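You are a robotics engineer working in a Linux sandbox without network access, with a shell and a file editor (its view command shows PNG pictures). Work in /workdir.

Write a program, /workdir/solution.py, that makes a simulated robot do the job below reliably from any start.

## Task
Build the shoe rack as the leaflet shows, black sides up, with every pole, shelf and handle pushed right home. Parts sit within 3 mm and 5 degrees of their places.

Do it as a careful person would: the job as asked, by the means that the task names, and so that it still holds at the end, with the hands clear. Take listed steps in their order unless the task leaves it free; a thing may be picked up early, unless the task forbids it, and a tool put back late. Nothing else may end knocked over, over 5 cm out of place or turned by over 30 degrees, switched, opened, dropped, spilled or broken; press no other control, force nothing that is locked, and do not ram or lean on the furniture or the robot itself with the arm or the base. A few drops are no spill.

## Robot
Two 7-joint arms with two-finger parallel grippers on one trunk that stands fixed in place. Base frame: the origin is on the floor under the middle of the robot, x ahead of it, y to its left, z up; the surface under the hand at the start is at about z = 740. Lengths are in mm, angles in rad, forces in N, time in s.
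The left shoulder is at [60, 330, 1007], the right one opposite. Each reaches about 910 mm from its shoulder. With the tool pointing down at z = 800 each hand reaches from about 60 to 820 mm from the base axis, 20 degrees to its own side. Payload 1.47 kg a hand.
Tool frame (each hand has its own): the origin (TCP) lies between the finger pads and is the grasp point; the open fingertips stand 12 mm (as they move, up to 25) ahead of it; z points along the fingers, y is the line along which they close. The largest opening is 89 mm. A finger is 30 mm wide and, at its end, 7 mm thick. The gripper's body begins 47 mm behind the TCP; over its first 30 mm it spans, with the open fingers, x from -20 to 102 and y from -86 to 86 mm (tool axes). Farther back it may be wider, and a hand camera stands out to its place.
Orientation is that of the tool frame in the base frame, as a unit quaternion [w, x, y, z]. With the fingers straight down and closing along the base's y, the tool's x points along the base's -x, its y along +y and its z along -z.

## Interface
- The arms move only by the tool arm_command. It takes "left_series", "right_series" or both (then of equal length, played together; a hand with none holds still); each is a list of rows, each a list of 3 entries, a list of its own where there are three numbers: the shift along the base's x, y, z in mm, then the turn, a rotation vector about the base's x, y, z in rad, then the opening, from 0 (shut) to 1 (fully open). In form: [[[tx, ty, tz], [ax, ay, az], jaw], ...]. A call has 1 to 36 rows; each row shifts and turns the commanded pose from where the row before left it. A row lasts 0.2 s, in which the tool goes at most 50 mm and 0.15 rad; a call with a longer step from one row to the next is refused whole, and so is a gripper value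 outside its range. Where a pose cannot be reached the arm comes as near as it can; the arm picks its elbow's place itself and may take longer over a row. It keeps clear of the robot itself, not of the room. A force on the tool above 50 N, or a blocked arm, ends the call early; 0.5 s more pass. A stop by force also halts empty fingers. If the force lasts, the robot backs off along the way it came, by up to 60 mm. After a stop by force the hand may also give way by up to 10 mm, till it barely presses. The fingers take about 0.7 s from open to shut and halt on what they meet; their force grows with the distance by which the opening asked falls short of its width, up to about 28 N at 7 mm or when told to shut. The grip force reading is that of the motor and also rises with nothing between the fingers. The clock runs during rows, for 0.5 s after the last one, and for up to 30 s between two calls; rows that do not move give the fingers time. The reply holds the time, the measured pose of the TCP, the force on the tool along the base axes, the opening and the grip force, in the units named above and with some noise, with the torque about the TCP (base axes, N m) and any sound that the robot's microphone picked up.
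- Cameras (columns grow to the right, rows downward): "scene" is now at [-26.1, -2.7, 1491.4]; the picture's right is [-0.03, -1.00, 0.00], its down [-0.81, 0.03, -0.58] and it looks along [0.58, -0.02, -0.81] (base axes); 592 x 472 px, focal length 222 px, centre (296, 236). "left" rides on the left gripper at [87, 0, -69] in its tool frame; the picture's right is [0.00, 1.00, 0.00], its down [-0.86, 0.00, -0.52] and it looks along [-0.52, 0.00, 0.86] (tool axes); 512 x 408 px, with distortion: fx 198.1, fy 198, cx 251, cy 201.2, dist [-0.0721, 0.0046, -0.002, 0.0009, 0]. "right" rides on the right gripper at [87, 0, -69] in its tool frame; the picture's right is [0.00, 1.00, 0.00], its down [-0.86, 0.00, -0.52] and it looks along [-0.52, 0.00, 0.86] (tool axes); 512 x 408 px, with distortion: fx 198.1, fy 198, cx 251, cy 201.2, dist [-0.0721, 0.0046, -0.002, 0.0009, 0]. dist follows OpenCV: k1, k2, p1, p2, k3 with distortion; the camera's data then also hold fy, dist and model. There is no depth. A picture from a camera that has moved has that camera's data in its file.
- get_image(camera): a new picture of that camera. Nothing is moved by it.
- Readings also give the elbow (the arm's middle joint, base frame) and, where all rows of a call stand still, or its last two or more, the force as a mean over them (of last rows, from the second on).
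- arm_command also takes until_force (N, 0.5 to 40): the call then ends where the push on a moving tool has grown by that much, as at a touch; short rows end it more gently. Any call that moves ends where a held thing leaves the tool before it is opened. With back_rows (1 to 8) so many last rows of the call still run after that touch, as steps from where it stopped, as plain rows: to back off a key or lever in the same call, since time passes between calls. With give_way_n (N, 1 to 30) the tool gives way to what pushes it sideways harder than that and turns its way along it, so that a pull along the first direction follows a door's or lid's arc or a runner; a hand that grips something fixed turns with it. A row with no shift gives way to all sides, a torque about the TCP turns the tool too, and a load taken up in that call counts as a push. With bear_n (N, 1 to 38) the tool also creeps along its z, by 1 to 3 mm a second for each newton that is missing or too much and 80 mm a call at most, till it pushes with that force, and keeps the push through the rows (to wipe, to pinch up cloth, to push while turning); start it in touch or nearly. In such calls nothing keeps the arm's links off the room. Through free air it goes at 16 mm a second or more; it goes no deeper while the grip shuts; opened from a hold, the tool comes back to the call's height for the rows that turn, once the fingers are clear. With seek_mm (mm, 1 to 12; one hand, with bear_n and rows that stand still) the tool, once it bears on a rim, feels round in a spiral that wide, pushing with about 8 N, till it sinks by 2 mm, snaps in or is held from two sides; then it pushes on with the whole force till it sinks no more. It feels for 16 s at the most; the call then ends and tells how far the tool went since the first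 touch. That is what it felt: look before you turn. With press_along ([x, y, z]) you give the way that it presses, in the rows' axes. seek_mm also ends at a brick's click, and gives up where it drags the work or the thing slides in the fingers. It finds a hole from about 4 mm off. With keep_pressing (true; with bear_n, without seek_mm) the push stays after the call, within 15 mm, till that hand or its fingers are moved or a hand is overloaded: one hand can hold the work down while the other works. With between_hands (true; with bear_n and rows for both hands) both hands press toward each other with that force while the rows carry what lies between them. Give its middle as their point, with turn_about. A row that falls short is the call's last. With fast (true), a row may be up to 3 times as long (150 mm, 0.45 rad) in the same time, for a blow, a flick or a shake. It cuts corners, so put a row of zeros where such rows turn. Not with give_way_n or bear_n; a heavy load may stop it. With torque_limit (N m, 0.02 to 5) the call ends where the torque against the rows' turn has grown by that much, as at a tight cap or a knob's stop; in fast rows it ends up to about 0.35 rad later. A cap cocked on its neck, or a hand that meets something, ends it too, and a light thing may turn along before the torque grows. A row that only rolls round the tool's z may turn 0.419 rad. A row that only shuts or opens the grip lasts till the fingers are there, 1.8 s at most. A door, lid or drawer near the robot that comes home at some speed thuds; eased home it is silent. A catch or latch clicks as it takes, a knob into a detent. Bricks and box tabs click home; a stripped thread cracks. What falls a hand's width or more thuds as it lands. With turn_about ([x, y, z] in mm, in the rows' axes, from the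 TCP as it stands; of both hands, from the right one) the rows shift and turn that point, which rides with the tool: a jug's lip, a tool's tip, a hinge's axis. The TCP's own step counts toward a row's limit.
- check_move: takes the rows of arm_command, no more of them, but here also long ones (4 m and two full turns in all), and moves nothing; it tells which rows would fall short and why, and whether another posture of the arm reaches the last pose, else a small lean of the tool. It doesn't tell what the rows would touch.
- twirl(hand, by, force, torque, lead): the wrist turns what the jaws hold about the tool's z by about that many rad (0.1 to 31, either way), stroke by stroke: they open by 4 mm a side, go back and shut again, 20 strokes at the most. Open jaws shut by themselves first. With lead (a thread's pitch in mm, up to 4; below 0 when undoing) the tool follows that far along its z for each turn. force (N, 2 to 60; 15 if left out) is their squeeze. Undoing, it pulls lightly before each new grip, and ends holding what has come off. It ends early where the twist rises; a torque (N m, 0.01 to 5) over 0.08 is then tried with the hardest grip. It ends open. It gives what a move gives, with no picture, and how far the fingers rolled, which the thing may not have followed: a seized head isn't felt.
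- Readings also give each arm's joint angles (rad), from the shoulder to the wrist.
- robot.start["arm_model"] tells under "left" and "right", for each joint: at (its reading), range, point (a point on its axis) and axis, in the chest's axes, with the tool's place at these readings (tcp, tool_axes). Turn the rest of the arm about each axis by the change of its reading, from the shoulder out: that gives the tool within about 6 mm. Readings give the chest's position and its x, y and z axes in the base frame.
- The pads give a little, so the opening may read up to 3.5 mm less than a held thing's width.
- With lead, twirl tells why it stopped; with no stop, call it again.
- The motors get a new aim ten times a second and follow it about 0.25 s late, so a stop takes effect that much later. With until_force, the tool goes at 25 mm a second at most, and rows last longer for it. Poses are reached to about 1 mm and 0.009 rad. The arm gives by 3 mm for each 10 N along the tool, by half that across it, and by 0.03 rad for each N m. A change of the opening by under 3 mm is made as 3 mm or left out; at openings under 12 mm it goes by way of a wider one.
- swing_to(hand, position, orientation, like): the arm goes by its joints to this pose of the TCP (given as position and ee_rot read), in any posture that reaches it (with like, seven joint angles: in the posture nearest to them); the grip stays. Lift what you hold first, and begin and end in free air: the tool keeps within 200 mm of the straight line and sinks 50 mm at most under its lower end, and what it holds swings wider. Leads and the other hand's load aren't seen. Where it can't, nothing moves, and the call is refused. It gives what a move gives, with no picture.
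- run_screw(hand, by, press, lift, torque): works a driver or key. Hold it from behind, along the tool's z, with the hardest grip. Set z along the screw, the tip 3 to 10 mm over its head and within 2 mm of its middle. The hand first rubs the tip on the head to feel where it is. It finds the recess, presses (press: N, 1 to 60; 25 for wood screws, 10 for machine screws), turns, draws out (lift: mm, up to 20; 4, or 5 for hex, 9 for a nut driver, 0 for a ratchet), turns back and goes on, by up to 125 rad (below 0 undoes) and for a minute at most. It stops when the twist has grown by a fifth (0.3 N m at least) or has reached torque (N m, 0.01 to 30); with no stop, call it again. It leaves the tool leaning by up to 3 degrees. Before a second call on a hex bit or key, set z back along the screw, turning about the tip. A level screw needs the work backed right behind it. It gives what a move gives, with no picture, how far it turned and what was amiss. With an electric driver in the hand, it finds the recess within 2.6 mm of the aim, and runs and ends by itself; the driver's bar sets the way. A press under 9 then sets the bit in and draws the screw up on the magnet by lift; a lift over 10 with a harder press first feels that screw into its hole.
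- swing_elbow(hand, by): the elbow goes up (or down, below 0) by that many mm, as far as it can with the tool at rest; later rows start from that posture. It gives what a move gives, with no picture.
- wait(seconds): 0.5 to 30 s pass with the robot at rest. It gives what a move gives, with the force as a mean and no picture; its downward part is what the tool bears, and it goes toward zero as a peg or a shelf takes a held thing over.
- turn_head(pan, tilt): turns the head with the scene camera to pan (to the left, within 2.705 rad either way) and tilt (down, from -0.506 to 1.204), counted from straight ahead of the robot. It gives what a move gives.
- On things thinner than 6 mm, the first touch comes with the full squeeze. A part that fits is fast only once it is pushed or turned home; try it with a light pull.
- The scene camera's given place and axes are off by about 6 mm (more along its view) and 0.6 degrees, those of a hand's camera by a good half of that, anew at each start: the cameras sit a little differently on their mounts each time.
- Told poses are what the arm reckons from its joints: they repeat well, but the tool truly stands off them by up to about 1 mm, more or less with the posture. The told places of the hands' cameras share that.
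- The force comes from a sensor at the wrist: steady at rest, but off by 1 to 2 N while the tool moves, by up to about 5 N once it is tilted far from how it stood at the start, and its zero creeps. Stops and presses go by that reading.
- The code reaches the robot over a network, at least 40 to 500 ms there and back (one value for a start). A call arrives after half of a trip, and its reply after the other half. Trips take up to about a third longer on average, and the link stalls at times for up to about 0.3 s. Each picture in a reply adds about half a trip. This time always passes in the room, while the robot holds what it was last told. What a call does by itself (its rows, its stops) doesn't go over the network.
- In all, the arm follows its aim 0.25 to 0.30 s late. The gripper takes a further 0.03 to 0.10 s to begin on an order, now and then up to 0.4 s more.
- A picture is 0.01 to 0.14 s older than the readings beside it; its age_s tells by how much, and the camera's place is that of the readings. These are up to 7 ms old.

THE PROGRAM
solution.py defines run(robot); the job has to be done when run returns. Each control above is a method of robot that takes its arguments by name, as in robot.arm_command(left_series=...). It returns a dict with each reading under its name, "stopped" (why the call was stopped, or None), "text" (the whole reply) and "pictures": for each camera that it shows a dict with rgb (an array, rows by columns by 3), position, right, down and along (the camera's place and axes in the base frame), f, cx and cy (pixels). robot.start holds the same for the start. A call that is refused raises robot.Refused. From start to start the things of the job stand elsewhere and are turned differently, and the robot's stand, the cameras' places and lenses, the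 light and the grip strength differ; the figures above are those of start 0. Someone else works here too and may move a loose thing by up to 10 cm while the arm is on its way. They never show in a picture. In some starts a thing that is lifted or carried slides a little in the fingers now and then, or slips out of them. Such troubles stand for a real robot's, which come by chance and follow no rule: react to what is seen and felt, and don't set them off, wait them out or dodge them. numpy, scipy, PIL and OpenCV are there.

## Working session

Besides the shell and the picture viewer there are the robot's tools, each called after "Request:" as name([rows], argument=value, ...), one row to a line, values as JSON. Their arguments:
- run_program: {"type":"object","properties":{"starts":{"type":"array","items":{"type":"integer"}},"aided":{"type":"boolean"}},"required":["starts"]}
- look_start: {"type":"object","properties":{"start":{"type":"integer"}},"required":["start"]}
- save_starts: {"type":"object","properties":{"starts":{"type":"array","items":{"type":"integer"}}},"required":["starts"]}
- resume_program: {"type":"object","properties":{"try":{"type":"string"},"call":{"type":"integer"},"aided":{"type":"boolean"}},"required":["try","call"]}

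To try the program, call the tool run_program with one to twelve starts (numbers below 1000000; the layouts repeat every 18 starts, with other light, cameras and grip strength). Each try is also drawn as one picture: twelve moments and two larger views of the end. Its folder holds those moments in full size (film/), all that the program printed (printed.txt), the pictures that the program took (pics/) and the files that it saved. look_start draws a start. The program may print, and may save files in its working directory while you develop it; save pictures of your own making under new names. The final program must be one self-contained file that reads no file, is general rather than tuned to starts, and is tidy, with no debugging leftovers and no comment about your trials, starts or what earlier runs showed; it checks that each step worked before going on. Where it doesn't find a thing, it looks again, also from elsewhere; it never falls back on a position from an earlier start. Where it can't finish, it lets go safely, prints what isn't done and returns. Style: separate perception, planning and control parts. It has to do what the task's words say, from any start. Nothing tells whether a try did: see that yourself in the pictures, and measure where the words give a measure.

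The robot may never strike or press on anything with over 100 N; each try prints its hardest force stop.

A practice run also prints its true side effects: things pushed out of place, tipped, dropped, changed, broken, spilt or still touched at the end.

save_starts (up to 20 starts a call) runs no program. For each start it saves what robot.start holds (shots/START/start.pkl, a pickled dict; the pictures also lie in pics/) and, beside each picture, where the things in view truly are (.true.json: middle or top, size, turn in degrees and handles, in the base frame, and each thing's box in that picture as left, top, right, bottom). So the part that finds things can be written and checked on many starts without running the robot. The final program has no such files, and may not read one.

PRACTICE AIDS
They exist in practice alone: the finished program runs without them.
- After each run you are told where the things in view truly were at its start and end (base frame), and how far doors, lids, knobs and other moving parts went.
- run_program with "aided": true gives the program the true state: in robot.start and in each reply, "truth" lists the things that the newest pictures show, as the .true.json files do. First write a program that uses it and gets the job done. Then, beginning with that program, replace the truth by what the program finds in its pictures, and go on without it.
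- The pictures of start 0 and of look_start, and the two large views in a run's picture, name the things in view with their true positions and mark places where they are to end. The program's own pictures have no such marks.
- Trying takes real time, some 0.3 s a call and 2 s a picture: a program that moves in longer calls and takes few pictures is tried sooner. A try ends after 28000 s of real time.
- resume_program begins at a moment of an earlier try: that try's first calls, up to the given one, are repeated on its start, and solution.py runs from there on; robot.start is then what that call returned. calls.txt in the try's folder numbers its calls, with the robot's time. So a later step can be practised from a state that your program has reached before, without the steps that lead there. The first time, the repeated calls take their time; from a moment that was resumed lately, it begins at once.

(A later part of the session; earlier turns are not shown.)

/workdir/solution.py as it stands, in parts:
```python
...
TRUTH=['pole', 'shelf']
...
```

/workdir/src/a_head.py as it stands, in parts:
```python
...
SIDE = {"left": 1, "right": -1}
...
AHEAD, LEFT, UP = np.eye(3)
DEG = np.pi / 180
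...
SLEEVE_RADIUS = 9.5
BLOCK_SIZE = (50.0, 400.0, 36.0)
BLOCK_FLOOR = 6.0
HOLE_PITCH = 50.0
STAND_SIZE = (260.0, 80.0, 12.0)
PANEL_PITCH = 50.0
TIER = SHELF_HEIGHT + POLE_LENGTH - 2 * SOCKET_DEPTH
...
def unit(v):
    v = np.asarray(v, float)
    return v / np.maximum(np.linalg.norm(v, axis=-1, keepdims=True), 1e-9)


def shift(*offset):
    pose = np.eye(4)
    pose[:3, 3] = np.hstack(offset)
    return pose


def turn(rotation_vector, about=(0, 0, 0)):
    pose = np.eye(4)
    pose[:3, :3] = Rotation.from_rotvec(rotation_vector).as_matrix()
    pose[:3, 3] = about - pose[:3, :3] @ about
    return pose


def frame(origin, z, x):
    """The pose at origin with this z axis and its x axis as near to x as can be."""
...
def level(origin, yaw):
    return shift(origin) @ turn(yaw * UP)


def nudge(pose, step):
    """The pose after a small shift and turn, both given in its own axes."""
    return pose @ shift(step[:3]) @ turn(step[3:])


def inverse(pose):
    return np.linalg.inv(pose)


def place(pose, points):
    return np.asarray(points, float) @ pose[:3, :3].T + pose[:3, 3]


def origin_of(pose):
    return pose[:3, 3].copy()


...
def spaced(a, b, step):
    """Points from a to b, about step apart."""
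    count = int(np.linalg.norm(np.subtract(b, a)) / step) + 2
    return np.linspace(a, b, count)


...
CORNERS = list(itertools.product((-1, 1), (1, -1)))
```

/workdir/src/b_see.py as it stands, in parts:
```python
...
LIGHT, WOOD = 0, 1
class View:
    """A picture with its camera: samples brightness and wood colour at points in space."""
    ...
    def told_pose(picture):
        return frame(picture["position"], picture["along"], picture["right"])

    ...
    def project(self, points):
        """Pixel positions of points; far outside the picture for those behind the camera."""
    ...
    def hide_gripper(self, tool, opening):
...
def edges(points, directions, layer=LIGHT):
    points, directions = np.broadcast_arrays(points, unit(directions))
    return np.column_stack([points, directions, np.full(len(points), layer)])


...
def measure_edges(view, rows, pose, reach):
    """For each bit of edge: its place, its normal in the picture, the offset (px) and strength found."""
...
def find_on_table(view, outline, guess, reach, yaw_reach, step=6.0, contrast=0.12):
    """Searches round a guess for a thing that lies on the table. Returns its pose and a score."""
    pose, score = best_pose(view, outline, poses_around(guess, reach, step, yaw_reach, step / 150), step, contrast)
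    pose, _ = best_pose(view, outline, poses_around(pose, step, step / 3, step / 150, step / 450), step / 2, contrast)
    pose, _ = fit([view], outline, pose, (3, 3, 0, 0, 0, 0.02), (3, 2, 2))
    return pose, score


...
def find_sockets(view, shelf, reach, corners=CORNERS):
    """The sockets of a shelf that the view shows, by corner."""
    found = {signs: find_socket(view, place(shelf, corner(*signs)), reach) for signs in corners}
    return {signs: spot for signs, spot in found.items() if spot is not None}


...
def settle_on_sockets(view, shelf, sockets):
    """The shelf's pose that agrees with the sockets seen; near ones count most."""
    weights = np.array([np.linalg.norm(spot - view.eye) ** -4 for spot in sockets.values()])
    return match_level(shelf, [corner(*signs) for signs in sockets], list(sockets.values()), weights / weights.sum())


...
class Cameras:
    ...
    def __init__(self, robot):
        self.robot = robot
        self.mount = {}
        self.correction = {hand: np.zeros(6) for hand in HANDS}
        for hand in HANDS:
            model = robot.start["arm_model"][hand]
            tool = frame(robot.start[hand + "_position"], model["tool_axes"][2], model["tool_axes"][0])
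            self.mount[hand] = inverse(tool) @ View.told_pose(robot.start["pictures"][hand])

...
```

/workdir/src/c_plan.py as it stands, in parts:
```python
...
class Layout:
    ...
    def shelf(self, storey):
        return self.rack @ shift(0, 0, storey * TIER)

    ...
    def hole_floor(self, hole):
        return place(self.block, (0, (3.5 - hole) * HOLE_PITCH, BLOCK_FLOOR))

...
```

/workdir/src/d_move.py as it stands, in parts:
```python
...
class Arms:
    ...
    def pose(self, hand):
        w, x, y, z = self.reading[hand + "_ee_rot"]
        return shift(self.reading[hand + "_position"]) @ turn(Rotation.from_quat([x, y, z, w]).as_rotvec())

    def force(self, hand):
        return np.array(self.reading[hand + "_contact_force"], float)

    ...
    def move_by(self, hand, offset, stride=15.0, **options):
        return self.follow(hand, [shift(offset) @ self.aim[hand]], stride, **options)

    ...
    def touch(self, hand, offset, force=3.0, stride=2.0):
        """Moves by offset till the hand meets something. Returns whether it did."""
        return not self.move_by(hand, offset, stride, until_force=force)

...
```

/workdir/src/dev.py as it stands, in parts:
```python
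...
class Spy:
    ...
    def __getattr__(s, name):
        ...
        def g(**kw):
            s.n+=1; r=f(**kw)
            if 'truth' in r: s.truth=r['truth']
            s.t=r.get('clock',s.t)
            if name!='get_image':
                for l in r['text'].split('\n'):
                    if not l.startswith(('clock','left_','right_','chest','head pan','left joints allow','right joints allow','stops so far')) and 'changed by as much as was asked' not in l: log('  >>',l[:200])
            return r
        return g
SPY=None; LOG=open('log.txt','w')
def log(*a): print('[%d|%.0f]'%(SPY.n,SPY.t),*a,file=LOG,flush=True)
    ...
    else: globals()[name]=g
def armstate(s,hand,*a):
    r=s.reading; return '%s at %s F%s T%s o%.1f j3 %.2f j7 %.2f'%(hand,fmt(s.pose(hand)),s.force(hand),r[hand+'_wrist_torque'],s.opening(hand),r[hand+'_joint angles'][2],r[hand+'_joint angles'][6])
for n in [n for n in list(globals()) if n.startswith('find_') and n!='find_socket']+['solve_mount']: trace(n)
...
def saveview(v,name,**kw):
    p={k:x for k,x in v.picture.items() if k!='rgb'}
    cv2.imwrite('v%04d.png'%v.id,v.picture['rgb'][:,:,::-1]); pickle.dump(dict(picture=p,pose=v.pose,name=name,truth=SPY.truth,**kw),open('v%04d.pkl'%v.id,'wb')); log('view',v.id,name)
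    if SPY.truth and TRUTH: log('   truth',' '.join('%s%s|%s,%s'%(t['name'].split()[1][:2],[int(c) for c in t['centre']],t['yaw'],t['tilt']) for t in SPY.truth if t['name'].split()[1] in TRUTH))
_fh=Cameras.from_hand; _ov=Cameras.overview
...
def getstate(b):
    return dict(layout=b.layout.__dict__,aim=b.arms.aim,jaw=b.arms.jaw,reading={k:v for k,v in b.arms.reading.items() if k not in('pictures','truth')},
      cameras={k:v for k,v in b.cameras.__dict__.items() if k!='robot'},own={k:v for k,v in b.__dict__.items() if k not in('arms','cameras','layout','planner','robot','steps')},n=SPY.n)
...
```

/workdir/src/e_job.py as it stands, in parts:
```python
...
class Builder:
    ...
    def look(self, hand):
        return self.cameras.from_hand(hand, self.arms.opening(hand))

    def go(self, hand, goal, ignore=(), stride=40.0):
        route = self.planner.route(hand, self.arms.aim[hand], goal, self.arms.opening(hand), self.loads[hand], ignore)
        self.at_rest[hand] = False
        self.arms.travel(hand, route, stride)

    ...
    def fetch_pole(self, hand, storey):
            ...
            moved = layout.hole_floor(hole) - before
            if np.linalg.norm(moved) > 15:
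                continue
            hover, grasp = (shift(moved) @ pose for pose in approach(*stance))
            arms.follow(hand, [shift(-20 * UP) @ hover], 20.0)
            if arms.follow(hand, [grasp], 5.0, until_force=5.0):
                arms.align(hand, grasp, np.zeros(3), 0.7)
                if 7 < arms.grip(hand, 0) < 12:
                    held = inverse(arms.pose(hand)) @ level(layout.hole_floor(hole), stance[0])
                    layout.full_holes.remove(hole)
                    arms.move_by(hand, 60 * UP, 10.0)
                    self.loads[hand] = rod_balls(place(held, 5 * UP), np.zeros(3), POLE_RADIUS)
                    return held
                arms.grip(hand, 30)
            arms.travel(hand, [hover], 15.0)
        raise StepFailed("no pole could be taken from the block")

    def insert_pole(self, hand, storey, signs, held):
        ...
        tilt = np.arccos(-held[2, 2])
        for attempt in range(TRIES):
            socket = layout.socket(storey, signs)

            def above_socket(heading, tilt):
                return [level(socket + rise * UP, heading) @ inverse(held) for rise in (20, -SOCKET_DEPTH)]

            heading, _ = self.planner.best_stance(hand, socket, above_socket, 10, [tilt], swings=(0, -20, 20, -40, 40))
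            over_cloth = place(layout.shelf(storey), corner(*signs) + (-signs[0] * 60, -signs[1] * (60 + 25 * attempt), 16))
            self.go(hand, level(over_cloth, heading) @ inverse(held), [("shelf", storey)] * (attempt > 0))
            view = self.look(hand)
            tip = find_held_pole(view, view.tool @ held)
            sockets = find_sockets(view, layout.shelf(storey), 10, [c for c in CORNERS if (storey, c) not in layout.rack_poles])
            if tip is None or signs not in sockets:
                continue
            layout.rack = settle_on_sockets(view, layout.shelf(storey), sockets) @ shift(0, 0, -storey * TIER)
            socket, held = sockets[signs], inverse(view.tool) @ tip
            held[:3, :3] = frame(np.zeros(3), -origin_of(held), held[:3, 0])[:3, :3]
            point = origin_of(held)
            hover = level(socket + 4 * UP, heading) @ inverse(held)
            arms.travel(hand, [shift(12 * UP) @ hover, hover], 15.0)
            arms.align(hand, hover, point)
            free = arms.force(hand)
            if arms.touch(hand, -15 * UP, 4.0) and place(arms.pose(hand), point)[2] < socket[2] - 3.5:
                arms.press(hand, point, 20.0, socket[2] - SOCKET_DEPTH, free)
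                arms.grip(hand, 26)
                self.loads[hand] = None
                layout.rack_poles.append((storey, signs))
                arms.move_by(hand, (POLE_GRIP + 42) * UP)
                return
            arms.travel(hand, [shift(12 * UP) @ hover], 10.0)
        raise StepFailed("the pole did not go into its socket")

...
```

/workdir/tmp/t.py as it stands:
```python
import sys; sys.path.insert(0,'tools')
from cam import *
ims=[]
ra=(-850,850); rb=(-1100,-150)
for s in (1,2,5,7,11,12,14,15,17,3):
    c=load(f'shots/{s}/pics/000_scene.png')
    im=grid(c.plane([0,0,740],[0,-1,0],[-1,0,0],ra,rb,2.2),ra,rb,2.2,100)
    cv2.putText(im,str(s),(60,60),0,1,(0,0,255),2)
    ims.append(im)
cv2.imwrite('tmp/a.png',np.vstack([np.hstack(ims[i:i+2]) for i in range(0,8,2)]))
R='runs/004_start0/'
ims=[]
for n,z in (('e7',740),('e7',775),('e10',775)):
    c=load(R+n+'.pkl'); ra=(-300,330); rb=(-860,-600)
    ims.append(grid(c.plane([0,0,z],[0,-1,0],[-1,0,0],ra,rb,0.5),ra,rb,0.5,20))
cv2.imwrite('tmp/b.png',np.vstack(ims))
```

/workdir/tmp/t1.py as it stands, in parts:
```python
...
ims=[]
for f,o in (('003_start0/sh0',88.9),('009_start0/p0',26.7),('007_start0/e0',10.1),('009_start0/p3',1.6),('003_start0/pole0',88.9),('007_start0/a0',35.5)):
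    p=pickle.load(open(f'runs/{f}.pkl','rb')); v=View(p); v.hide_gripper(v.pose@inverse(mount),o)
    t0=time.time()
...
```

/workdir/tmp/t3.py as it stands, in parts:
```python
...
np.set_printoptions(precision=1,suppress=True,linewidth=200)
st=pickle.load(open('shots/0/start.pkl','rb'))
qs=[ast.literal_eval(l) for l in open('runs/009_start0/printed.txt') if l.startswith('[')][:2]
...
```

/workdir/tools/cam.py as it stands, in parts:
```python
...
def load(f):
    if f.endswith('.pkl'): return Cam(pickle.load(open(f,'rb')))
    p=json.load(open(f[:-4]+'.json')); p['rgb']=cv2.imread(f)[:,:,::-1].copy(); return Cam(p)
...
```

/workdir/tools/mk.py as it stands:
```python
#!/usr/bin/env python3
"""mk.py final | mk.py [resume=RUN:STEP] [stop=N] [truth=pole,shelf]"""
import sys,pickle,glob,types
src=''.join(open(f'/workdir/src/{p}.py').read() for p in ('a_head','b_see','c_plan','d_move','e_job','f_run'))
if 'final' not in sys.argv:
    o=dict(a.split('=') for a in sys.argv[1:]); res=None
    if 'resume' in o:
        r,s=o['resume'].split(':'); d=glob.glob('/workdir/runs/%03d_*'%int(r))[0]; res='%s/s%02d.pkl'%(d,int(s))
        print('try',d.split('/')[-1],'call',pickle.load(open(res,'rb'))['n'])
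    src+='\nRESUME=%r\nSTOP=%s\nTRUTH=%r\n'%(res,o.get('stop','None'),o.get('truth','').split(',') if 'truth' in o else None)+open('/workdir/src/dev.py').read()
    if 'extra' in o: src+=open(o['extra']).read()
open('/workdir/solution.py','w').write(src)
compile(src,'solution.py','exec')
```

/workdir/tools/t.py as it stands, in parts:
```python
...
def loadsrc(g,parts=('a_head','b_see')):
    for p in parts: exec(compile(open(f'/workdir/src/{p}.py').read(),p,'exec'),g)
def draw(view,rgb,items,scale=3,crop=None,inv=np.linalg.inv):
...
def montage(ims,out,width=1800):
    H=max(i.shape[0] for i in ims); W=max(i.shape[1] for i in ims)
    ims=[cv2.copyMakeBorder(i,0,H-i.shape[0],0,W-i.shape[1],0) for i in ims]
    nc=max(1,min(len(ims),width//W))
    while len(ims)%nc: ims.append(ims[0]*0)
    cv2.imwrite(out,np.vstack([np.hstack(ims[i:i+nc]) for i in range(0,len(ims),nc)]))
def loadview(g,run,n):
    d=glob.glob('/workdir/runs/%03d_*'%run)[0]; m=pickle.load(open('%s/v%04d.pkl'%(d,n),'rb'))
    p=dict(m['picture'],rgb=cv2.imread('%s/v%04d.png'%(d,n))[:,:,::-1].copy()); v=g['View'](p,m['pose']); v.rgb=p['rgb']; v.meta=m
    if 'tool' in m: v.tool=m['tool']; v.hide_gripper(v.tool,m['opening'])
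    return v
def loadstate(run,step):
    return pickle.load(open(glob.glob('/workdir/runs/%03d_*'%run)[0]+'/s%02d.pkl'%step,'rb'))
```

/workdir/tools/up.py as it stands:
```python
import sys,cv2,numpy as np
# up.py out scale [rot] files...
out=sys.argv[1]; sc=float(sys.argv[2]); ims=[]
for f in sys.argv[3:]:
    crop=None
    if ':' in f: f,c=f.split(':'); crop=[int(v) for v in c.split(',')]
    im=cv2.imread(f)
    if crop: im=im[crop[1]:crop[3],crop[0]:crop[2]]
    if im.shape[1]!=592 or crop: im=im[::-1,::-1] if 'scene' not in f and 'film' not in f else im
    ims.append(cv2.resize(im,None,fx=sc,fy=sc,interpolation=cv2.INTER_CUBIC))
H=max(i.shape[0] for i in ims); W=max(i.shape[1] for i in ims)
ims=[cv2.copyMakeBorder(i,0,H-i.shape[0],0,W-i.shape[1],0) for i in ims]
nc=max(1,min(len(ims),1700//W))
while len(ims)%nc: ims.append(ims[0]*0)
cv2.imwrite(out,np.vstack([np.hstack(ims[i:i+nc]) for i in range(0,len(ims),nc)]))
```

Request:
run_program(starts=[0], aided=true)

```text
start 0: the program ran to its end; ended at 76 s after 45 calls; force stops 0; side effects: sr pole is still touched; picture: runs/011_start0/film.png
truly, at the start (base frame, mm): cloth shelf middle [461.0, -37.0, 763.0], turned -90.0 degrees; cloth shelf middle [470.0, 460.0, 763.0], turned 1.0 degrees; cloth shelf middle [473.0, -503.0, 763.0], turned -1.0 degrees; steel pole middle [667.0, 102.0, 825.0], turned -86.0 degrees; steel pole middle [674.0, 52.0, 825.0], turned -86.0 degrees; steel pole middle [675.0, 5.0, 825.0], turned -86.0 degrees; steel pole middle [679.0, -46.0, 825.0], turned -86.0 degrees; sleeved panel middle [525.0, 258.0, 812.0], turned -88.0 degrees; sleeved panel middle [470.0, -299.0, 812.0], turned -90.0 degrees; steel pole middle [683.0, -96.0, 825.0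], turned -86.0 degrees; steel pole middle [689.0, -144.0, 825.0], turned -86.0 degrees; steel pole middle [694.0, -197.0, 825.0], turned -86.0 degrees; steel pole middle [698.0, -245.0, 825.0], turned -86.0 degrees; sleeved panel middle [524.0, 308.0, 812.0], turned -88.0 degrees; sleeved panel middle [470.0, -349.0, 812.0], turned -90.0 degrees; rack handle middle [279.0, 130.0, 748.0], turned -1.0 degrees
truly, at the end (base frame, mm): cloth shelf middle [461.0, -37.0, 763.0], turned -90.0 degrees; cloth shelf middle [470.0, 460.0, 763.0], turned 1.0 degrees; cloth shelf middle [473.0, -503.0, 763.0], turned -1.0 degrees; steel pole middle [668.0, 102.0, 825.0], turned -86.0 degrees; steel pole middle [675.0, 52.0, 825.0], turned -86.0 degrees; steel pole middle [676.0, 6.0, 825.0], turned -86.0 degrees; steel pole middle [417.0, 33.0, 879.0], turned -53.0 degrees; sleeved panel middle [525.0, 258.0, 812.0], turned -88.0 degrees; sleeved panel middle [470.0, -299.0, 812.0], turned -90.0 degrees; steel pole middle [683.0, -95.0, 825.0], turned -86.0 degrees; steel pole middle [690.0, -143.0, 825.0], turned -86.0 degrees; steel pole middle [695.0, -197.0, 825.0], turned -86.0 degrees; steel pole middle [699.0, -245.0, 825.0], turned -86.0 degrees; sleeved panel middle [524.0, 308.0, 812.0], turned -88.0 degrees; sleeved panel middle [470.0, -349.0, 812.0], turned -90.0 degrees; rack handle middle [279.0, 130.0, 748.0], turned -1.0 degrees
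step 3 front left pole on shelf 1 call 45 StepFailed('the pole did not go into its socket')
calls 45 clock 76.2 cpu 4
```

```bash
cd /workdir; cut -c1-260 runs/011_start0/log.txt | grep -v "truth\|travel"; grep truth runs/011_start0/log.txt | tail -1
```

```text
[0|0] ===== 0 finding the parts
[1|4] swing_to  -> None left at <299.9 400.1 1180.3 y16.10 z(0.002 0.000 -1.000)> F[-0.4  0.2  0.1] T[-0.04, -0.04, 0.0] o88.9 j3 0.00 j7 -0.00
[2|7] swing_to  -> None right at <299.9 -400.0 1180.1 y-16.10 z(0.004 -0.003 -1.000)> F[-0.1  0.  -0.1] T[0.01, -0.01, 0.0] o88.9 j3 -0.01 j7 0.00
[3|7] view 3 scene
[3|7] find_on_table  -> (<470.3 -31.9 740.0 y-0.61 z(0.000 0.000 1.000)>, 0.987) 
[3|7] find_on_table  -> (<692.4 -66.2 740.0 y4.07 z(0.000 0.000 1.000)>, 0.717) 
[3|7] find_on_table  -> (<538.2 287.6 740.0 y1.71 z(0.000 0.000 1.000)>, 0.474) 
[3|7] find_on_table  -> (<481.9 467.2 740.0 y-89.30 z(0.000 0.000 1.000)>, 0.872) 
[3|7] find_on_table  -> (<484.6 -321.2 740.0 y-0.13 z(0.000 0.000 1.000)>, 0.391) 
[3|7] find_on_table  -> (<466.9 -498.1 740.0 y88.68 z(0.000 0.000 1.000)>, 0.722) 
[3|7] ===== 1 checking the left camera
[3|7] route [(300, -472, 1180)] gap 300 stretch 466
[5|11] grip  -> 0.000 left at <300.1 399.9 1180.3 y16.10 z(-0.004 0.001 -1.000)> F[-0.2  0.1  0. ] T[-0.01, -0.03, 0.0] o0.0 j3 0.00 j7 -0.00
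[5|11] route [(433, 68, 1021)] gap 190 stretch 454
[7|14] view 7 left
[7|14] find_on_table  -> (<463.2 -44.6 740.0 y-0.24 z(0.000 0.000 1.000)>, 0.833) 
[7|14] find_sockets  -> {(-1, -1):[ 358.2 -251.7  786. ], (1, 1):[567.1 159.7 786. ], (1, -1):[ 565.8 -252.5  786. ]} 
[7|14] find_shelf  -> (<463.9 -45.7 740.0 y-0.27 z(0.000 0.000 1.000)>, {(-1, -1):[ 358.2 -251.7  786. ], (1, 1):[567.1 159.7 786. ], (1, -1):[ 565.8 -252.5  786. ]}) 
[7|14] route [(464, 156, 968)] gap 109 stretch 415
[9|18] view 9 left
[9|18] find_on_table  -> (<471.6 -24.0 740.0 y-0.24 z(0.000 0.000 1.000)>, 0.534) 
[9|18] find_sockets  -> {(-1, 1):[369.8 167.8 786. ], (1, 1):[574.7 166.7 786. ]} 
[9|18] find_shelf  -> (<471.2 -35.7 740.0 y-0.32 z(0.000 0.000 1.000)>, {(-1, 1):[369.8 167.8 786. ], (1, 1):[574.7 166.7 786. ]}) 
[9|18] route [(473, 109, 968)] gap 109 stretch 440
[11|23] view 11 left
[11|23] find_on_table  -> (<456.9 -24.4 740.0 y-0.05 z(0.000 0.000 1.000)>, 0.590) 
[11|23] find_sockets  -> {(-1, 1):[354.9 165.9 786. ], (1, 1):[559.9 164.5 786. ]} 
[11|23] find_shelf  -> (<456.0 -37.8 740.0 y-0.38 z(0.000 0.000 1.000)>, {(-1, 1):[354.9 165.9 786. ], (1, 1):[559.9 164.5 786. ]}) 
[11|23] route [(406, 212, 943)] gap 60 stretch 440
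[13|26] view 13 left
[13|26] find_on_table  -> (<461.6 -30.9 740.0 y-0.42 z(0.000 0.000 1.000)>, 0.703) 
[13|26] find_sockets  -> {(-1, 1):[359.2 161.7 786. ], (1, 1):[565.6 160.3 786. ]} 
[13|26] find_shelf  -> (<460.6 -42.0 740.0 y-0.40 z(0.000 0.000 1.000)>, {(-1, 1):[359.2 161.7 786. ], (1, 1):[565.6 160.3 786. ]}) 
[13|26] route [(469, 160, 949)] gap 60 stretch 412
[15|28] view 15 left
[15|28] find_on_table  -> (<466.2 -29.9 740.0 y-0.21 z(0.000 0.000 1.000)>, 0.735) 
[15|28] find_sockets  -> {(1, 1):[570.  160.6 786. ]} 
[15|28] find_shelf  -> None 
[15|28] solve_mount  -> ([-3.5  2.   4.3 -0.  -0.  -0. ], <463.5 -36.1 740.0 y-0.40 z(0.000 0.000 1.000)>, 0.140) 
[15|28] ===== 2 checking the right camera
[15|28] route [(300, 404, 1180)] gap 96 stretch 455
[17|33] grip  -> 0.000 right at <300.0 -471.9 1180.3 y-30.85 z(-0.008 0.002 -1.000)> F[-0.1  0.   0.3] T[-0.01, -0.01, 0.0] o0.0 j3 -0.10 j7 0.08
[17|33] route [(422, -132, 1021)] gap 175 stretch 466
[19|36] view 19 right
[19|36] find_on_table  -> (<462.4 -35.5 740.0 y-0.47 z(0.000 0.000 1.000)>, 0.875) 
[19|36] find_sockets  -> {(-1, 1):[363.3 166.5 786. ], (1, 1):[565.2 164.1 786. ], (1, -1):[ 561.9 -238.2  786. ]} 
[19|36] find_shelf  -> (<462.4 -36.1 740.0 y-0.45 z(0.000 0.000 1.000)>, {(-1, 1):[363.3 166.5 786. ], (1, 1):[565.2 164.1 786. ], (1, -1):[ 561.9 -238.2  786. ]}) 
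[19|36] route [(460, -237, 968)] gap 81 stretch 390
[21|39] view 21 right
[21|39] find_on_table  -> (<462.3 -50.1 740.0 y-0.53 z(0.000 0.000 1.000)>, 0.566) 
[21|39] find_sockets  -> {(-1, -1):[ 360.4 -239.9  786. ], (1, -1):[ 561.5 -241.4  786. ]} 
[21|39] find_shelf  -> (<462.4 -37.6 740.0 y-0.44 z(0.000 0.000 1.000)>, {(-1, -1):[ 360.4 -239.9  786. ], (1, -1):[ 561.5 -241.4  786. ]}) 
[21|39] route [(462, -182, 968)] gap 81 stretch 405
[23|45] view 23 right
[23|45] find_on_table  -> (<461.3 -50.6 740.0 y-0.44 z(0.000 0.000 1.000)>, 0.594) 
[23|45] find_sockets  -> {(-1, -1):[ 358.8 -237.4  786. ], (1, -1):[ 560.8 -238.8  786. ]} 
[23|45] find_shelf  -> (<461.1 -35.1 740.0 y-0.38 z(0.000 0.000 1.000)>, {(-1, -1):[ 358.8 -237.4  786. ], (1, -1):[ 560.8 -238.8  786. ]}) 
[23|45] route [(397, -276, 943)] gap 45 stretch 405
[25|48] view 25 right
[25|48] find_on_table  -> (<462.8 -41.5 740.0 y-0.48 z(0.000 0.000 1.000)>, 0.836) 
[25|48] find_sockets  -> {(-1, 1):[362.8 165.1 786. ], (-1, -1):[ 359.8 -236.9  786. ], (1, -1):[ 561.8 -238.3  786. ]} 
[25|48] find_shelf  -> (<462.3 -34.8 740.0 y-0.40 z(0.000 0.000 1.000)>, {(-1, 1):[362.8 165.1 786. ], (-1, -1):[ 359.8 -236.9  786. ], (1, -1):[ 561.8 -238.3  786. ]}) 
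[25|48] route [(468, -237, 949)] gap 45 stretch 391
[27|50] view 27 right
[27|50] find_on_table  -> (<461.2 -49.5 740.0 y-0.50 z(0.000 0.000 1.000)>, 0.732) 
[27|50] find_sockets  -> {(-1, 1):[364.2 165.  786. ], (1, -1):[ 561.6 -239.9  786. ]} 
[27|50] find_shelf  -> (<462.2 -36.1 740.0 y-0.57 z(0.000 0.000 1.000)>, {(-1, 1):[364.2 165.  786. ], (1, -1):[ 561.6 -239.9  786. ]}) 
[27|50] solve_mount  -> ([ 0.2  2.5 -1.7  0.   0.   0. ], <462.2 -36.5 740.0 y-0.62 z(0.000 0.000 1.000)>, 0.207) 
[27|50] ===== 3 front left pole on shelf 1
[27|50] route [(300, -476, 1180)] gap 68 stretch 467
[29|54] grip  -> 30.000 left at <300.6 404.6 1179.2 y17.25 z(0.002 -0.002 -1.000)> F[-0.3  0.   0. ] T[-0.01, -0.04, 0.0] o30.0 j3 0.23 j7 -0.22
[29|54] best_stance  -> (-1.056, 0.349) 
[29|54] route [(691, -41, 954)] gap 26 stretch 608
[32|61] view 32 left
[32|61] find_on_table  -> (<685.7 -71.7 740.0 y4.40 z(0.000 0.000 1.000)>, 0.517) 
[35|66] align  -> None left at <684.1 -46.3 879.4 y-60.80 z(0.171 -0.292 -0.941)> F[-0.3  0.1  0.7] T[0.03, -0.01, 0.01] o30.0 j3 0.71 j7 -0.34
[36|68] grip  -> 10.100 left at <683.5 -46.9 879.2 y-60.69 z(0.170 -0.291 -0.941)> F[-0.7 -0.1  0.5] T[-0.02, 0.04, 0.01] o10.1 j3 0.71 j7 -0.34
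[37|70] best_stance  -> (-0.492, 0.344) 
[37|70] route [(684, -46, 981), (422, 107, 981), (422, 107, 935)] gap 16 stretch 612
[39|73] view 39 left
[39|73] find_held_pole  -> None 
[39|73] find_sockets  -> {(1, 1):[566.  166.4 786. ]} 
[39|73] best_stance  -> (-0.492, 0.344) 
[39|73] route [(422, 82, 935)] gap 62 stretch 315
[41|74] view 41 left
[41|74] find_held_pole  -> None 
[41|74] find_sockets  -> {(-1, -1):[ 360.2 -238.9  786. ], (1, 1):[566.2 166.1 786. ]} 
[41|74] best_stance  -> (-0.492, 0.344) 
[41|74] route [(422, 57, 935)] gap 62 stretch 329
[43|75] view 43 left
[43|75] find_held_pole  -> None 
[43|75] find_sockets  -> {(-1, -1):[ 359.8 -238.7  786. ], (1, 1):[565.8 166.2 786. ]} 
[43|75] best_stance  -> (-0.492, 0.344) 
[43|75] route [(421, 32, 935)] gap 62 stretch 344
[45|76] view 45 left
[45|76] find_held_pole  -> None 
[45|76] find_sockets  -> {(-1, -1):[ 360.2 -238.4  786. ], (1, 1):[566.  165.9 786. ]} 
[45|76] EXC StepFailed('the pole did not go into its socket')
[45|76]    truth sh[461, -37, 763]|-90.0,0 sh[470, 460, 763]|1.0,0 sh[473, -503, 763]|-1.0,0 po[668, 102, 825]|-86.0,3 po[675, 52, 825]|-86.0,2 po[676, 6, 825]|-86.0,2 po[417, 32, 879]|-53.0,1 po[683, -95, 825]|-86.0,2 po[690, -143, 825]|-86.0,2 po[695, -197, 825]|-86.0,2 po[699, -245, 825]|-86.0,2
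```

```bash
cd /workdir; cat > tmp/t4.py <<'E'
import sys; sys.path.insert(0,'/workdir/tools')
from t import *
loadsrc(globals())
v=loadview(globals(),11,32); ims=[draw(v,v.rgb,[(block_outline,level((685.7,-71.7,740),4.4*DEG))],2)[::-1,::-1]]
v=loadview(globals(),11,39); ims.append(draw(v,v.rgb,[],2)[::-1,::-1])
montage(ims,'tmp/a.png',2100)
E
python3 tmp/t4.py; python3 tools/up.py tmp/b.png 5 runs/011_start0/v00{39,41,43,45}.png:215,110,295,260
```

```text
(no output)
```

View /workdir/tmp/a.png

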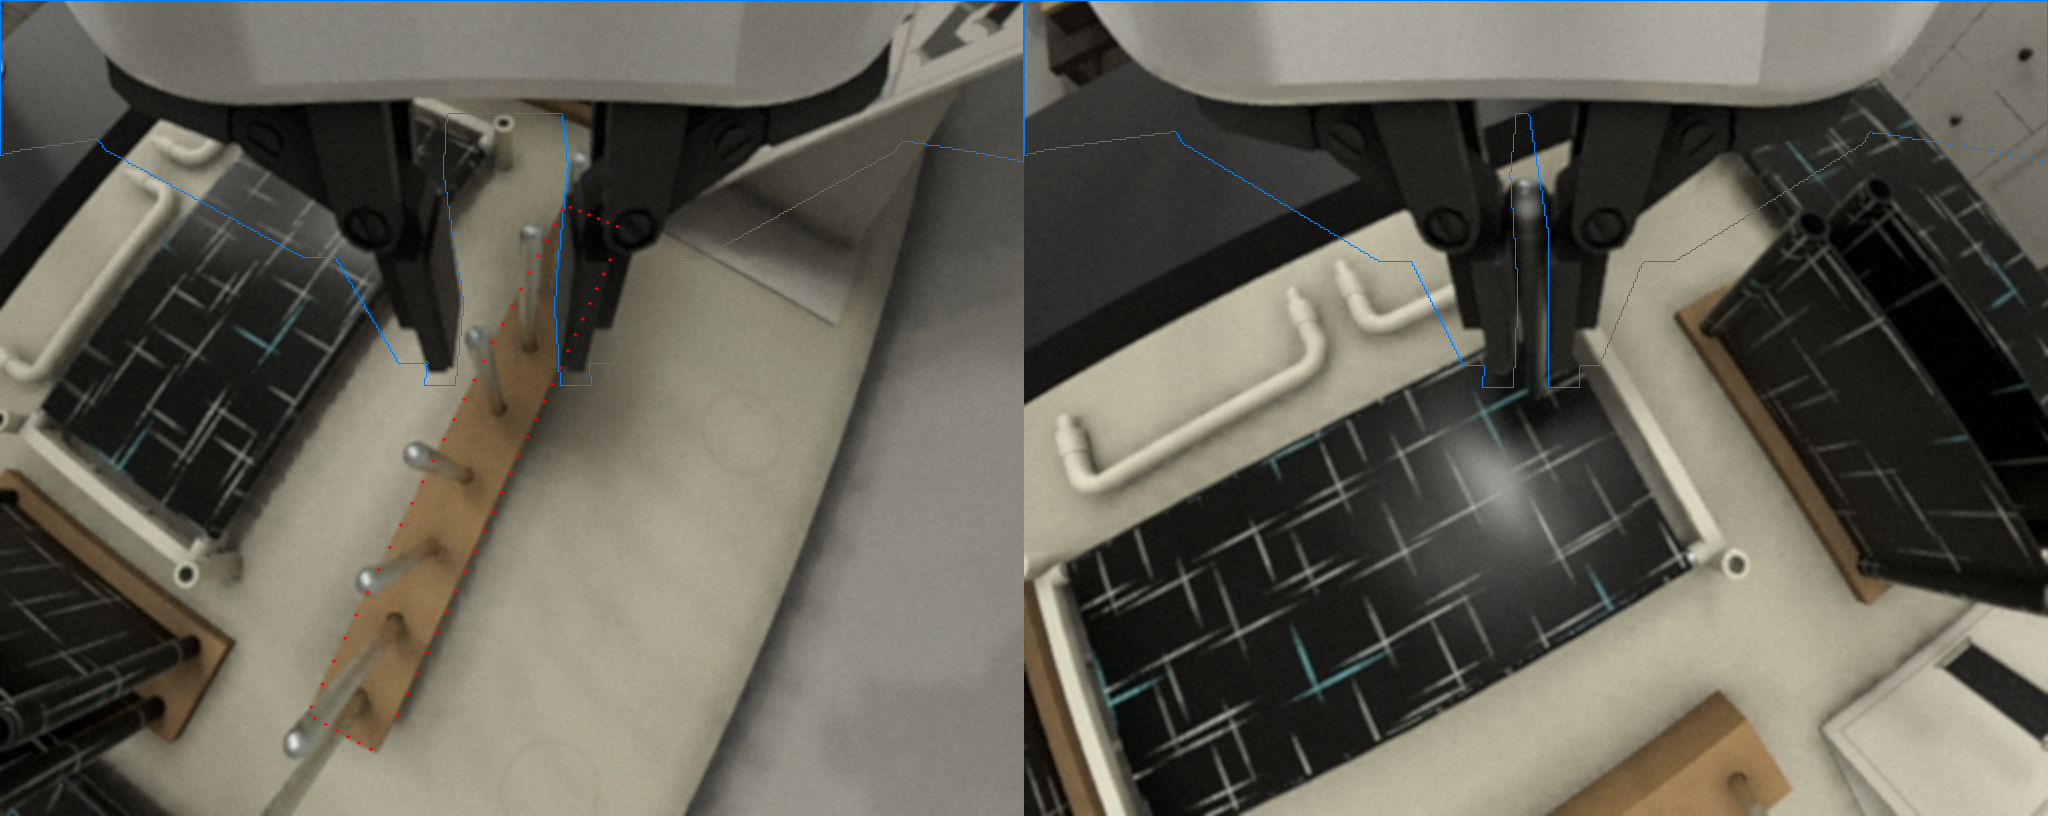

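View /workdir/tmp/b.png

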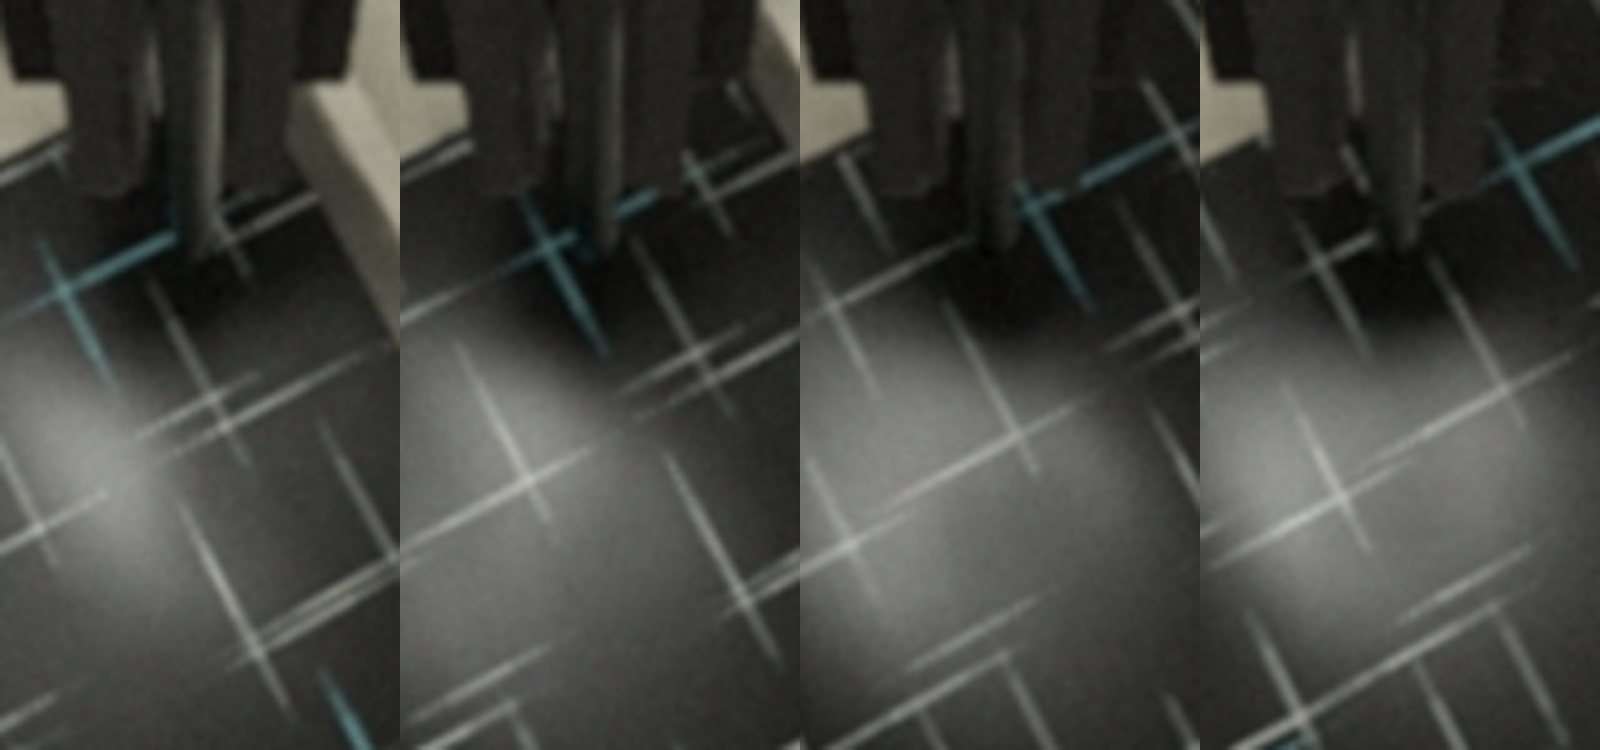

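```bash
cd /workdir; cat > tmp/t5.py <<'E'
import sys; sys.path.insert(0,'/workdir/tools')
from t import *
loadsrc(globals())
np.set_printoptions(precision=2,suppress=True,linewidth=200)
st=pickle.load(open('shots/0/start.pkl','rb'))
m=st['arm_model']['left']; tool=frame(st['left_position'],m['tool_axes'][2],m['tool_axes'][0])
mount=inverse(tool)@View.told_pose(st['pictures']['left'])
corr=loadstate(11,3)['cameras']['correction']; print(corr['left'][:3],corr['left'][3:]/DEG)
views=[]
for f,o in (('003_start0/sh0',88.9),('009_start0/p0',26.7),('009_start0/p1',26.7),('009_start0/p3',1.6),('003_start0/pole0',88.9),('007_start0/a0',35.5),('007_start0/b0',35.5),('004_start0/e7',89),('004_start0/e9',89),('004_start0/e10',89),('003_start0/p0',89)):
    p=pickle.load(open(f'runs/{f}.pkl','rb')); T=View.told_pose(p); v=View(p,nudge(T,corr['left'])); v.hide_gripper(T@inverse(mount),o); v.rgb=p['rgb']; views.append(v)
for n in (7,9,11,13,15,19,21,23,25,27):
    v=loadview(globals(),11,n); v.pose=nudge(v.pose,corr[v.meta['name']]); views.append(v)
views.append(loadview(globals(),11,32))
def dims(make,x0,scales,views,reaches=(4,3,2,2)):
    x=np.array(x0,float)
    for reach in reaches:
        obs=[]
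        for v in views:
            out,P=make(x); eye=place(inverse(P),v.eye); rows=out(eye)
            pts,ac,fo,stg=measure_edges(v,rows,P,reach)
            allp=place(P,rows[:,:3]); idx=[np.argmin(np.linalg.norm(allp-q,axis=1)) for q in pts]
            if len(idx): obs.append((v,eye,np.array(idx),ac,v.project(pts)+fo[:,None]*ac,stg**2/(stg**2+.05**2),len(rows)))
        def res(z):
            out,P=make(z); r=[]
            for v,eye,idx,ac,uv,w,n in obs:
                rows=out(eye); assert len(rows)==n
                r.append(w*(np.sum((v.project(place(P,rows[idx,:3])).astype(float)-uv)*ac,1)))
            return np.hstack(r)
        for it in range(6):
            r=res(x); J=np.array([(res(x+d)-r)/s for d,s in zip(np.diag(scales),scales)]).T; w=1/(1+(r/(reach/3))**2)**2
            x=x-np.linalg.solve(J.T*w@J+np.diag(1e-3/np.array(scales)**2),J.T*w@r)
    print(x,'med',np.median(np.abs(res(x)))); return x
def board(size,eye):
    rows=[]
    for axis,sign in itertools.product((0,1),(1,-1)):
        o,a=sign*np.eye(3)[axis],np.eye(3)[1-axis]; facing=eye@o>REF[axis]/2
        mid=o*size[axis]/2+(0 if facing else size[2])*UP; half=a*(REF[1-axis]/2-8)
        rows.append(edges(spaced(mid-half,mid+half,min(12,REF[1-axis]/8)),-o,WOOD))
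    return np.vstack(rows)
if __name__=='__main__':
    REF=(46,400)
    x=dims(lambda x:(lambda eye:board(x[3:],eye),level((x[0],x[1],740),x[2]*DEG)),[684,-71,4.4,46,400,36],[.1]*6,views)
    P=level((x[0],x[1],740),x[2]*DEG); print([place(P,(0,(3.5-h)*50,0))[:2] for h in range(8)])
    ims=[draw(v,v.rgb,[(lambda eye:board(x[3:],eye),P)],3,c)[::-1,::-1] for v,c in ((views[6],(0,100,300,280)),(views[-1],(180,20,400,300)))]
    REF=(260,80)
    for c in ((525,283,2),(470,-324,0)):
        y=dims(lambda x:(lambda eye:board(x[3:],eye),level((x[0],x[1],740),x[2]*DEG)),[*c,260,80,12],[.1]*6,views,(6,4,3,2,2))
    montage(ims,'tmp/a.png',2100)
E
python3 tmp/t5.py
```

```text
[-3.45  2.03  4.34] [-0.26 -0.47 -0.01]
[686.02 -70.71   4.42  49.22 401.07  37.92] med 0.2586151985507701
[array([672.54, 103.77]), array([676.39,  53.92]), array([680.24,   4.07]), array([684.09, -45.78]), array([687.95, -95.64]), array([ 691.8 , -145.49]), array([ 695.65, -195.34]), array([ 699.5 , -245.19])]
[526.67 285.21   1.82 248.98  78.87  10.49] med 0.13921142435508954
[ 471.23 -326.11   -0.03  249.48   82.51   10.88] med 0.15898490311605273
```

```bash
cd /workdir; python3 - <<'E'
import re
s=open('src/a_head.py').read()
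s=s.replace('(50.0, 400.0, 36.0)','(50.0, 400.0, 38.0)').replace('(260.0, 80.0, 12.0)','(250.0, 80.0, 12.0)')
open('src/a_head.py','w').write(s)
s=open('src/e_job.py').read()
s=s.replace('''                    held = inverse(arms.pose(hand)) @ level(layout.hole_floor(hole), stance[0])
                    layout.full_holes.remove(hole)
                    arms.move_by(hand, 60 * UP, 10.0)
''','''                    gripped_at = arms.pose(hand)[2, 3]
                    layout.full_holes.remove(hole)
                    arms.move_by(hand, (BLOCK_SIZE[2] - BLOCK_FLOOR + 2) * UP, 6.0)
                    view = self.look(hand)
                    layout.block, _ = find_on_table(view, block_outline, layout.block, 8, 2 * DEG, 4, 0.3)
                    tip = layout.hole_floor(hole) + (view.tool[2, 3] - gripped_at) * UP
                    held = inverse(view.tool) @ level(tip, stance[0])
                    arms.move_by(hand, 25 * UP)
''')
a=s.index("            over_cloth = place("); b=s.index("            point = origin_of(held)")
s=s[:a]+'''            self.go(hand, level(socket + 25 * UP, heading) @ shift(-45, 0, 0) @ inverse(held))
            view = self.look(hand)
            sockets = find_sockets(view, layout.shelf(storey), 10, [c for c in CORNERS if (storey, c) not in layout.rack_poles])
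            if signs not in sockets:
                continue
            layout.rack = settle_on_sockets(view, layout.shelf(storey), sockets) @ shift(0, 0, -storey * TIER)
            socket = sockets[signs]
'''+s[b:]
s=s.replace('''            free = arms.force(hand)
            if arms.touch(hand, -15''','''            free = arms.force(hand)
            self.look(hand)
            if arms.touch(hand, -15''')
open('src/e_job.py','w').write(s)
s=open('src/dev.py').read()
s=s.replace("o%.1f j3 %.2f j7 %.2f'","o%.1f j3 %.2f j7 %.2f sw%.0f'").replace("r[hand+'_joint angles'][6])","r[hand+'_joint angles'][6],swivel(s,hand))")
s=s.replace("def armstate(","""def swivel(s,hand):
    m=SPY.start['arm_model'][hand]; q=s.reading[hand+'_joint angles']; T=np.eye(4)
    for a,p,at,qq in list(zip(m['axis'],m['point'],m['at'],q))[:4]: T=T@turn(unit(a)*(qq-at),np.array(p))
    S=np.array(m['point'][0]); W=place(T,m['point'][5])-S; E=place(T,m['point'][3])-S; w=unit(W); e=unit(E-w*(E@w)); up=unit(UP-w*w[2])
    return SIDE[hand]*np.arctan2(e@np.cross(up,w),e@up)/DEG
def armstate(""")
s=s.replace("if t['name'].split()[1] in TRUTH))","if t['name'].split()[1] in TRUTH and not any(u['name']==t['name'] and np.linalg.norm(np.subtract(u['centre'],t['centre']))<4 for u in T0)))")
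s=s.replace("            if 'truth' in r: s.truth=r['truth']\n","            if 'truth' in r: s.truth=r['truth']\n            if not T0 and s.truth and name=='get_image': T0.extend(s.truth)\n").replace("SPY=None;","SPY=None; T0=[];")
open('src/dev.py','w').write(s)
E
tools/mk.py truth=pole,shelf resume=11:3
```

```text
try 011_start0 call 27
```

Request:
resume_program(try="011_start0", call=27, aided=true)

```text
start 0: the program ran to its end; ended at 108 s after 47 calls; force stops 0; side effects: sr pole is still touched; picture: runs/012_start0/film.png
truly, at the start (base frame, mm): cloth shelf middle [461.0, -37.0, 763.0], turned -90.0 degrees; cloth shelf middle [470.0, 460.0, 763.0], turned 1.0 degrees; cloth shelf middle [473.0, -503.0, 763.0], turned -1.0 degrees; steel pole middle [667.0, 102.0, 825.0], turned -86.0 degrees; steel pole middle [674.0, 52.0, 825.0], turned -86.0 degrees; steel pole middle [675.0, 5.0, 825.0], turned -86.0 degrees; steel pole middle [679.0, -46.0, 825.0], turned -86.0 degrees; sleeved panel middle [525.0, 258.0, 812.0], turned -88.0 degrees; sleeved panel middle [470.0, -299.0, 812.0], turned -90.0 degrees; steel pole middle [683.0, -96.0, 825.0], turned -86.0 degrees; steel pole middle [689.0, -144.0, 825.0], turned -86.0 degrees; steel pole middle [694.0, -197.0, 825.0], turned -86.0 degrees; steel pole middle [698.0, -245.0, 825.0], turned -86.0 degrees; sleeved panel middle [524.0, 308.0, 812.0], turned -88.0 degrees; sleeved panel middle [470.0, -349.0, 812.0], turned -90.0 degrees; rack handle middle [279.0, 130.0, 748.0], turned -1.0 degrees
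truly, at the end (base frame, mm): cloth shelf middle [461.0, -37.0, 763.0], turned -90.0 degrees; cloth shelf middle [470.0, 460.0, 763.0], turned 1.0 degrees; cloth shelf middle [473.0, -503.0, 763.0], turned -1.0 degrees; steel pole middle [669.0, 102.0, 825.0], turned -86.0 degrees; steel pole middle [675.0, 52.0, 825.0], turned -86.0 degrees; steel pole middle [676.0, 6.0, 825.0], turned -86.0 degrees; steel pole middle [364.0, 168.0, 880.0], turned -53.0 degrees; sleeved panel middle [525.0, 258.0, 812.0], turned -88.0 degrees; sleeved panel middle [470.0, -299.0, 812.0], turned -90.0 degrees; steel pole middle [683.0, -95.0, 825.0], turned -86.0 degrees; steel pole middle [691.0, -143.0, 825.0], turned -86.0 degrees; steel pole middle [695.0, -197.0, 825.0], turned -86.0 degrees; steel pole middle [699.0, -244.0, 825.0], turned -86.0 degrees; sleeved panel middle [524.0, 308.0, 812.0], turned -88.0 degrees; sleeved panel middle [470.0, -349.0, 812.0], turned -90.0 degrees; rack handle middle [279.0, 130.0, 748.0], turned -1.0 degrees
step 3 front left pole on shelf 1 call 74 StepFailed('the pole did not go into its socket')
calls 74 clock 108.5 cpu 1
```

```bash
cd /workdir; cut -c1-230 runs/012_start0/log.txt | head -42; python3 tools/up.py tmp/b.png 5 $(ls runs/012_start0/v*.png | sed -n '2,5p' | sed 's/$/:215,130,295,280/')
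```

```text
[27|0] ===== 3 front left pole on shelf 1
[27|0] route [(300, -476, 1180)] gap 68 stretch 467
[28|53] travel  -> None right at <299.6 -476.4 1180.3 y-31.32 z(-0.002 0.007 -1.000)> F[ 0.4 -0.1 -0.5] T[0.01, 0.06, 0.0] o0.0 j3 0.14 j7 -0.11 sw-10
[29|54] grip  -> 30.000 left at <300.6 404.6 1179.5 y17.14 z(0.002 -0.002 -1.000)> F[-0.2  0.2  0.3] T[-0.03, -0.03, 0.0] o30.0 j3 0.23 j7 -0.22 sw-21
[29|54] best_stance  -> (-1.056, 0.349) 
[29|54] route [(691, -41, 954)] gap 26 stretch 608
[31|61] travel  -> None left at <689.8 -42.2 953.6 y-60.39 z(0.171 -0.298 -0.939)> F[-0.3  0.1  0.4] T[0.01, -0.02, 0.01] o30.0 j3 0.75 j7 -0.36 sw33
[32|61] view 32 left
[32|61]    truth 
[32|61] find_on_table  -> (<685.8 -70.4 740.0 y4.39 z(0.000 0.000 1.000)>, 0.520) 
[37|68] align  -> None left at <684.1 -45.6 879.4 y-60.48 z(0.169 -0.297 -0.940)> F[-0.2  0.3  0.2] T[-0.03, -0.01, 0.0] o30.0 j3 0.71 j7 -0.34 sw31
[38|69] grip  -> 10.100 left at <683.7 -45.9 879.5 y-60.43 z(0.165 -0.299 -0.940)> F[-1.2 -0.6  0.6] T[-0.05, 0.13, 0.0] o10.1 j3 0.71 j7 -0.34 sw31
[40|71] view 40 left
[40|71]    truth po[682, -44, 859]|-86.0,1
[40|71] find_on_table  -> (<686.9 -69.6 740.0 y4.27 z(0.000 0.000 1.000)>, 0.390) 
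[41|72] best_stance  -> (-0.492, 0.351) 
[41|72] route [(685, -44, 984), (326, 188, 984), (326, 188, 944)] gap 25 stretch 613
[42|76] travel  -> None left at <325.8 187.0 943.4 y-28.43 z(0.298 -0.163 -0.941)> F[-0.4  0.2  0.3] T[-0.02, -0.03, 0.0] o10.1 j3 0.63 j7 -0.58 sw-44
[43|76] view 43 left
[43|76]    truth po[323, 188, 887]|-54.0,2
[43|76] find_sockets  -> {(-1, 1):[363.1 167.5 786. ], (1, 1):[566.  166.3 786. ]} 
[44|78] travel  -> None left at <365.1 166.0 922.7 y-28.43 z(0.298 -0.163 -0.941)> F[-0.3  0.3  0.4] T[-0.02, 0.0, -0.01] o10.1 j3 0.77 j7 -0.61 sw-36
[48|81] align  -> None left at <367.1 166.2 923.7 y-28.43 z(0.298 -0.163 -0.941)> F[-0.4  0.3  0.2] T[-0.04, -0.04, 0.0] o10.1 j3 0.77 j7 -0.61 sw-36
[49|81] view 49 left
[49|81]    truth po[364, 167, 868]|-54.0,2
[50|83] touch  -> True left at <367.2 166.1 920.9 y-28.45 z(0.300 -0.161 -0.940)> F[-0.3  0.2  1.4] T[0.01, 0.02, -0.01] o10.1 j3 0.78 j7 -0.61 sw-36
[51|84] travel  -> None left at <365.7 167.3 935.5 y-27.94 z(0.301 -0.162 -0.940)> F[-0.5  0.1  0.4] T[-0.01, -0.04, -0.01] o10.1 j3 0.74 j7 -0.59 sw-37
[51|84] best_stance  -> (-0.492, 0.351) 
[51|84] route [(366, 167, 984), (326, 188, 984), (326, 188, 944)] gap 16 stretch 264
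[52|86] travel  -> None left at <326.2 188.7 943.8 y-27.96 z(0.301 -0.160 -0.940)> F[-0.1  0.2  0.5] T[-0.01, 0.03, 0.0] o10.1 j3 0.62 j7 -0.57 sw-44
[53|86] view 53 left
[53|86]    truth po[323, 190, 888]|-53.0,2
[53|86] find_sockets  -> {(-1, 1):[363.5 167.6 786. ], (1, 1):[566.4 166.3 786. ]} 
[54|88] travel  -> None left at <366.1 167.4 923.4 y-27.93 z(0.299 -0.162 -0.941)> F[-0.2  0.2  0.5] T[-0.03, 0.0, 0.0] o10.1 j3 0.77 j7 -0.60 sw-36
[55|89] align  -> None left at <367.5 167.4 923.4 y-27.93 z(0.299 -0.162 -0.941)> F[-0.2  0.   0.4] T[0.01, -0.01, 0.0] o10.1 j3 0.77 j7 -0.60 sw-36
[56|89] view 56 left
[56|89]    truth po[364, 168, 868]|-53.0,2
[57|91] touch  -> True left at <367.6 167.4 920.8 y-27.84 z(0.301 -0.160 -0.940)> F[-0.8  0.5  1.1] T[-0.03, -0.02, 0.0] o10.1 j3 0.77 j7 -0.60 sw-36
[58|92] travel  -> None left at <365.9 166.7 935.3 y-28.48 z(0.307 -0.165 -0.937)> F[-0.6  0.2  0.6] T[-0.01, -0.05, 0.0] o10.1 j3 0.74 j7 -0.59 sw-37
[58|92] best_stance  -> (-0.491, 0.351) 
[58|92] route [(366, 167, 984), (327, 188, 984), (327, 188, 944)] gap 16 stretch 264
[59|94] travel  -> None left at <326.6 188.7 944.3 y-28.50 z(0.306 -0.163 -0.938)> F[-0.3  0.2  0.8] T[-0.01, 0.0, 0.0] o10.1 j3 0.62 j7 -0.58 sw-43
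```

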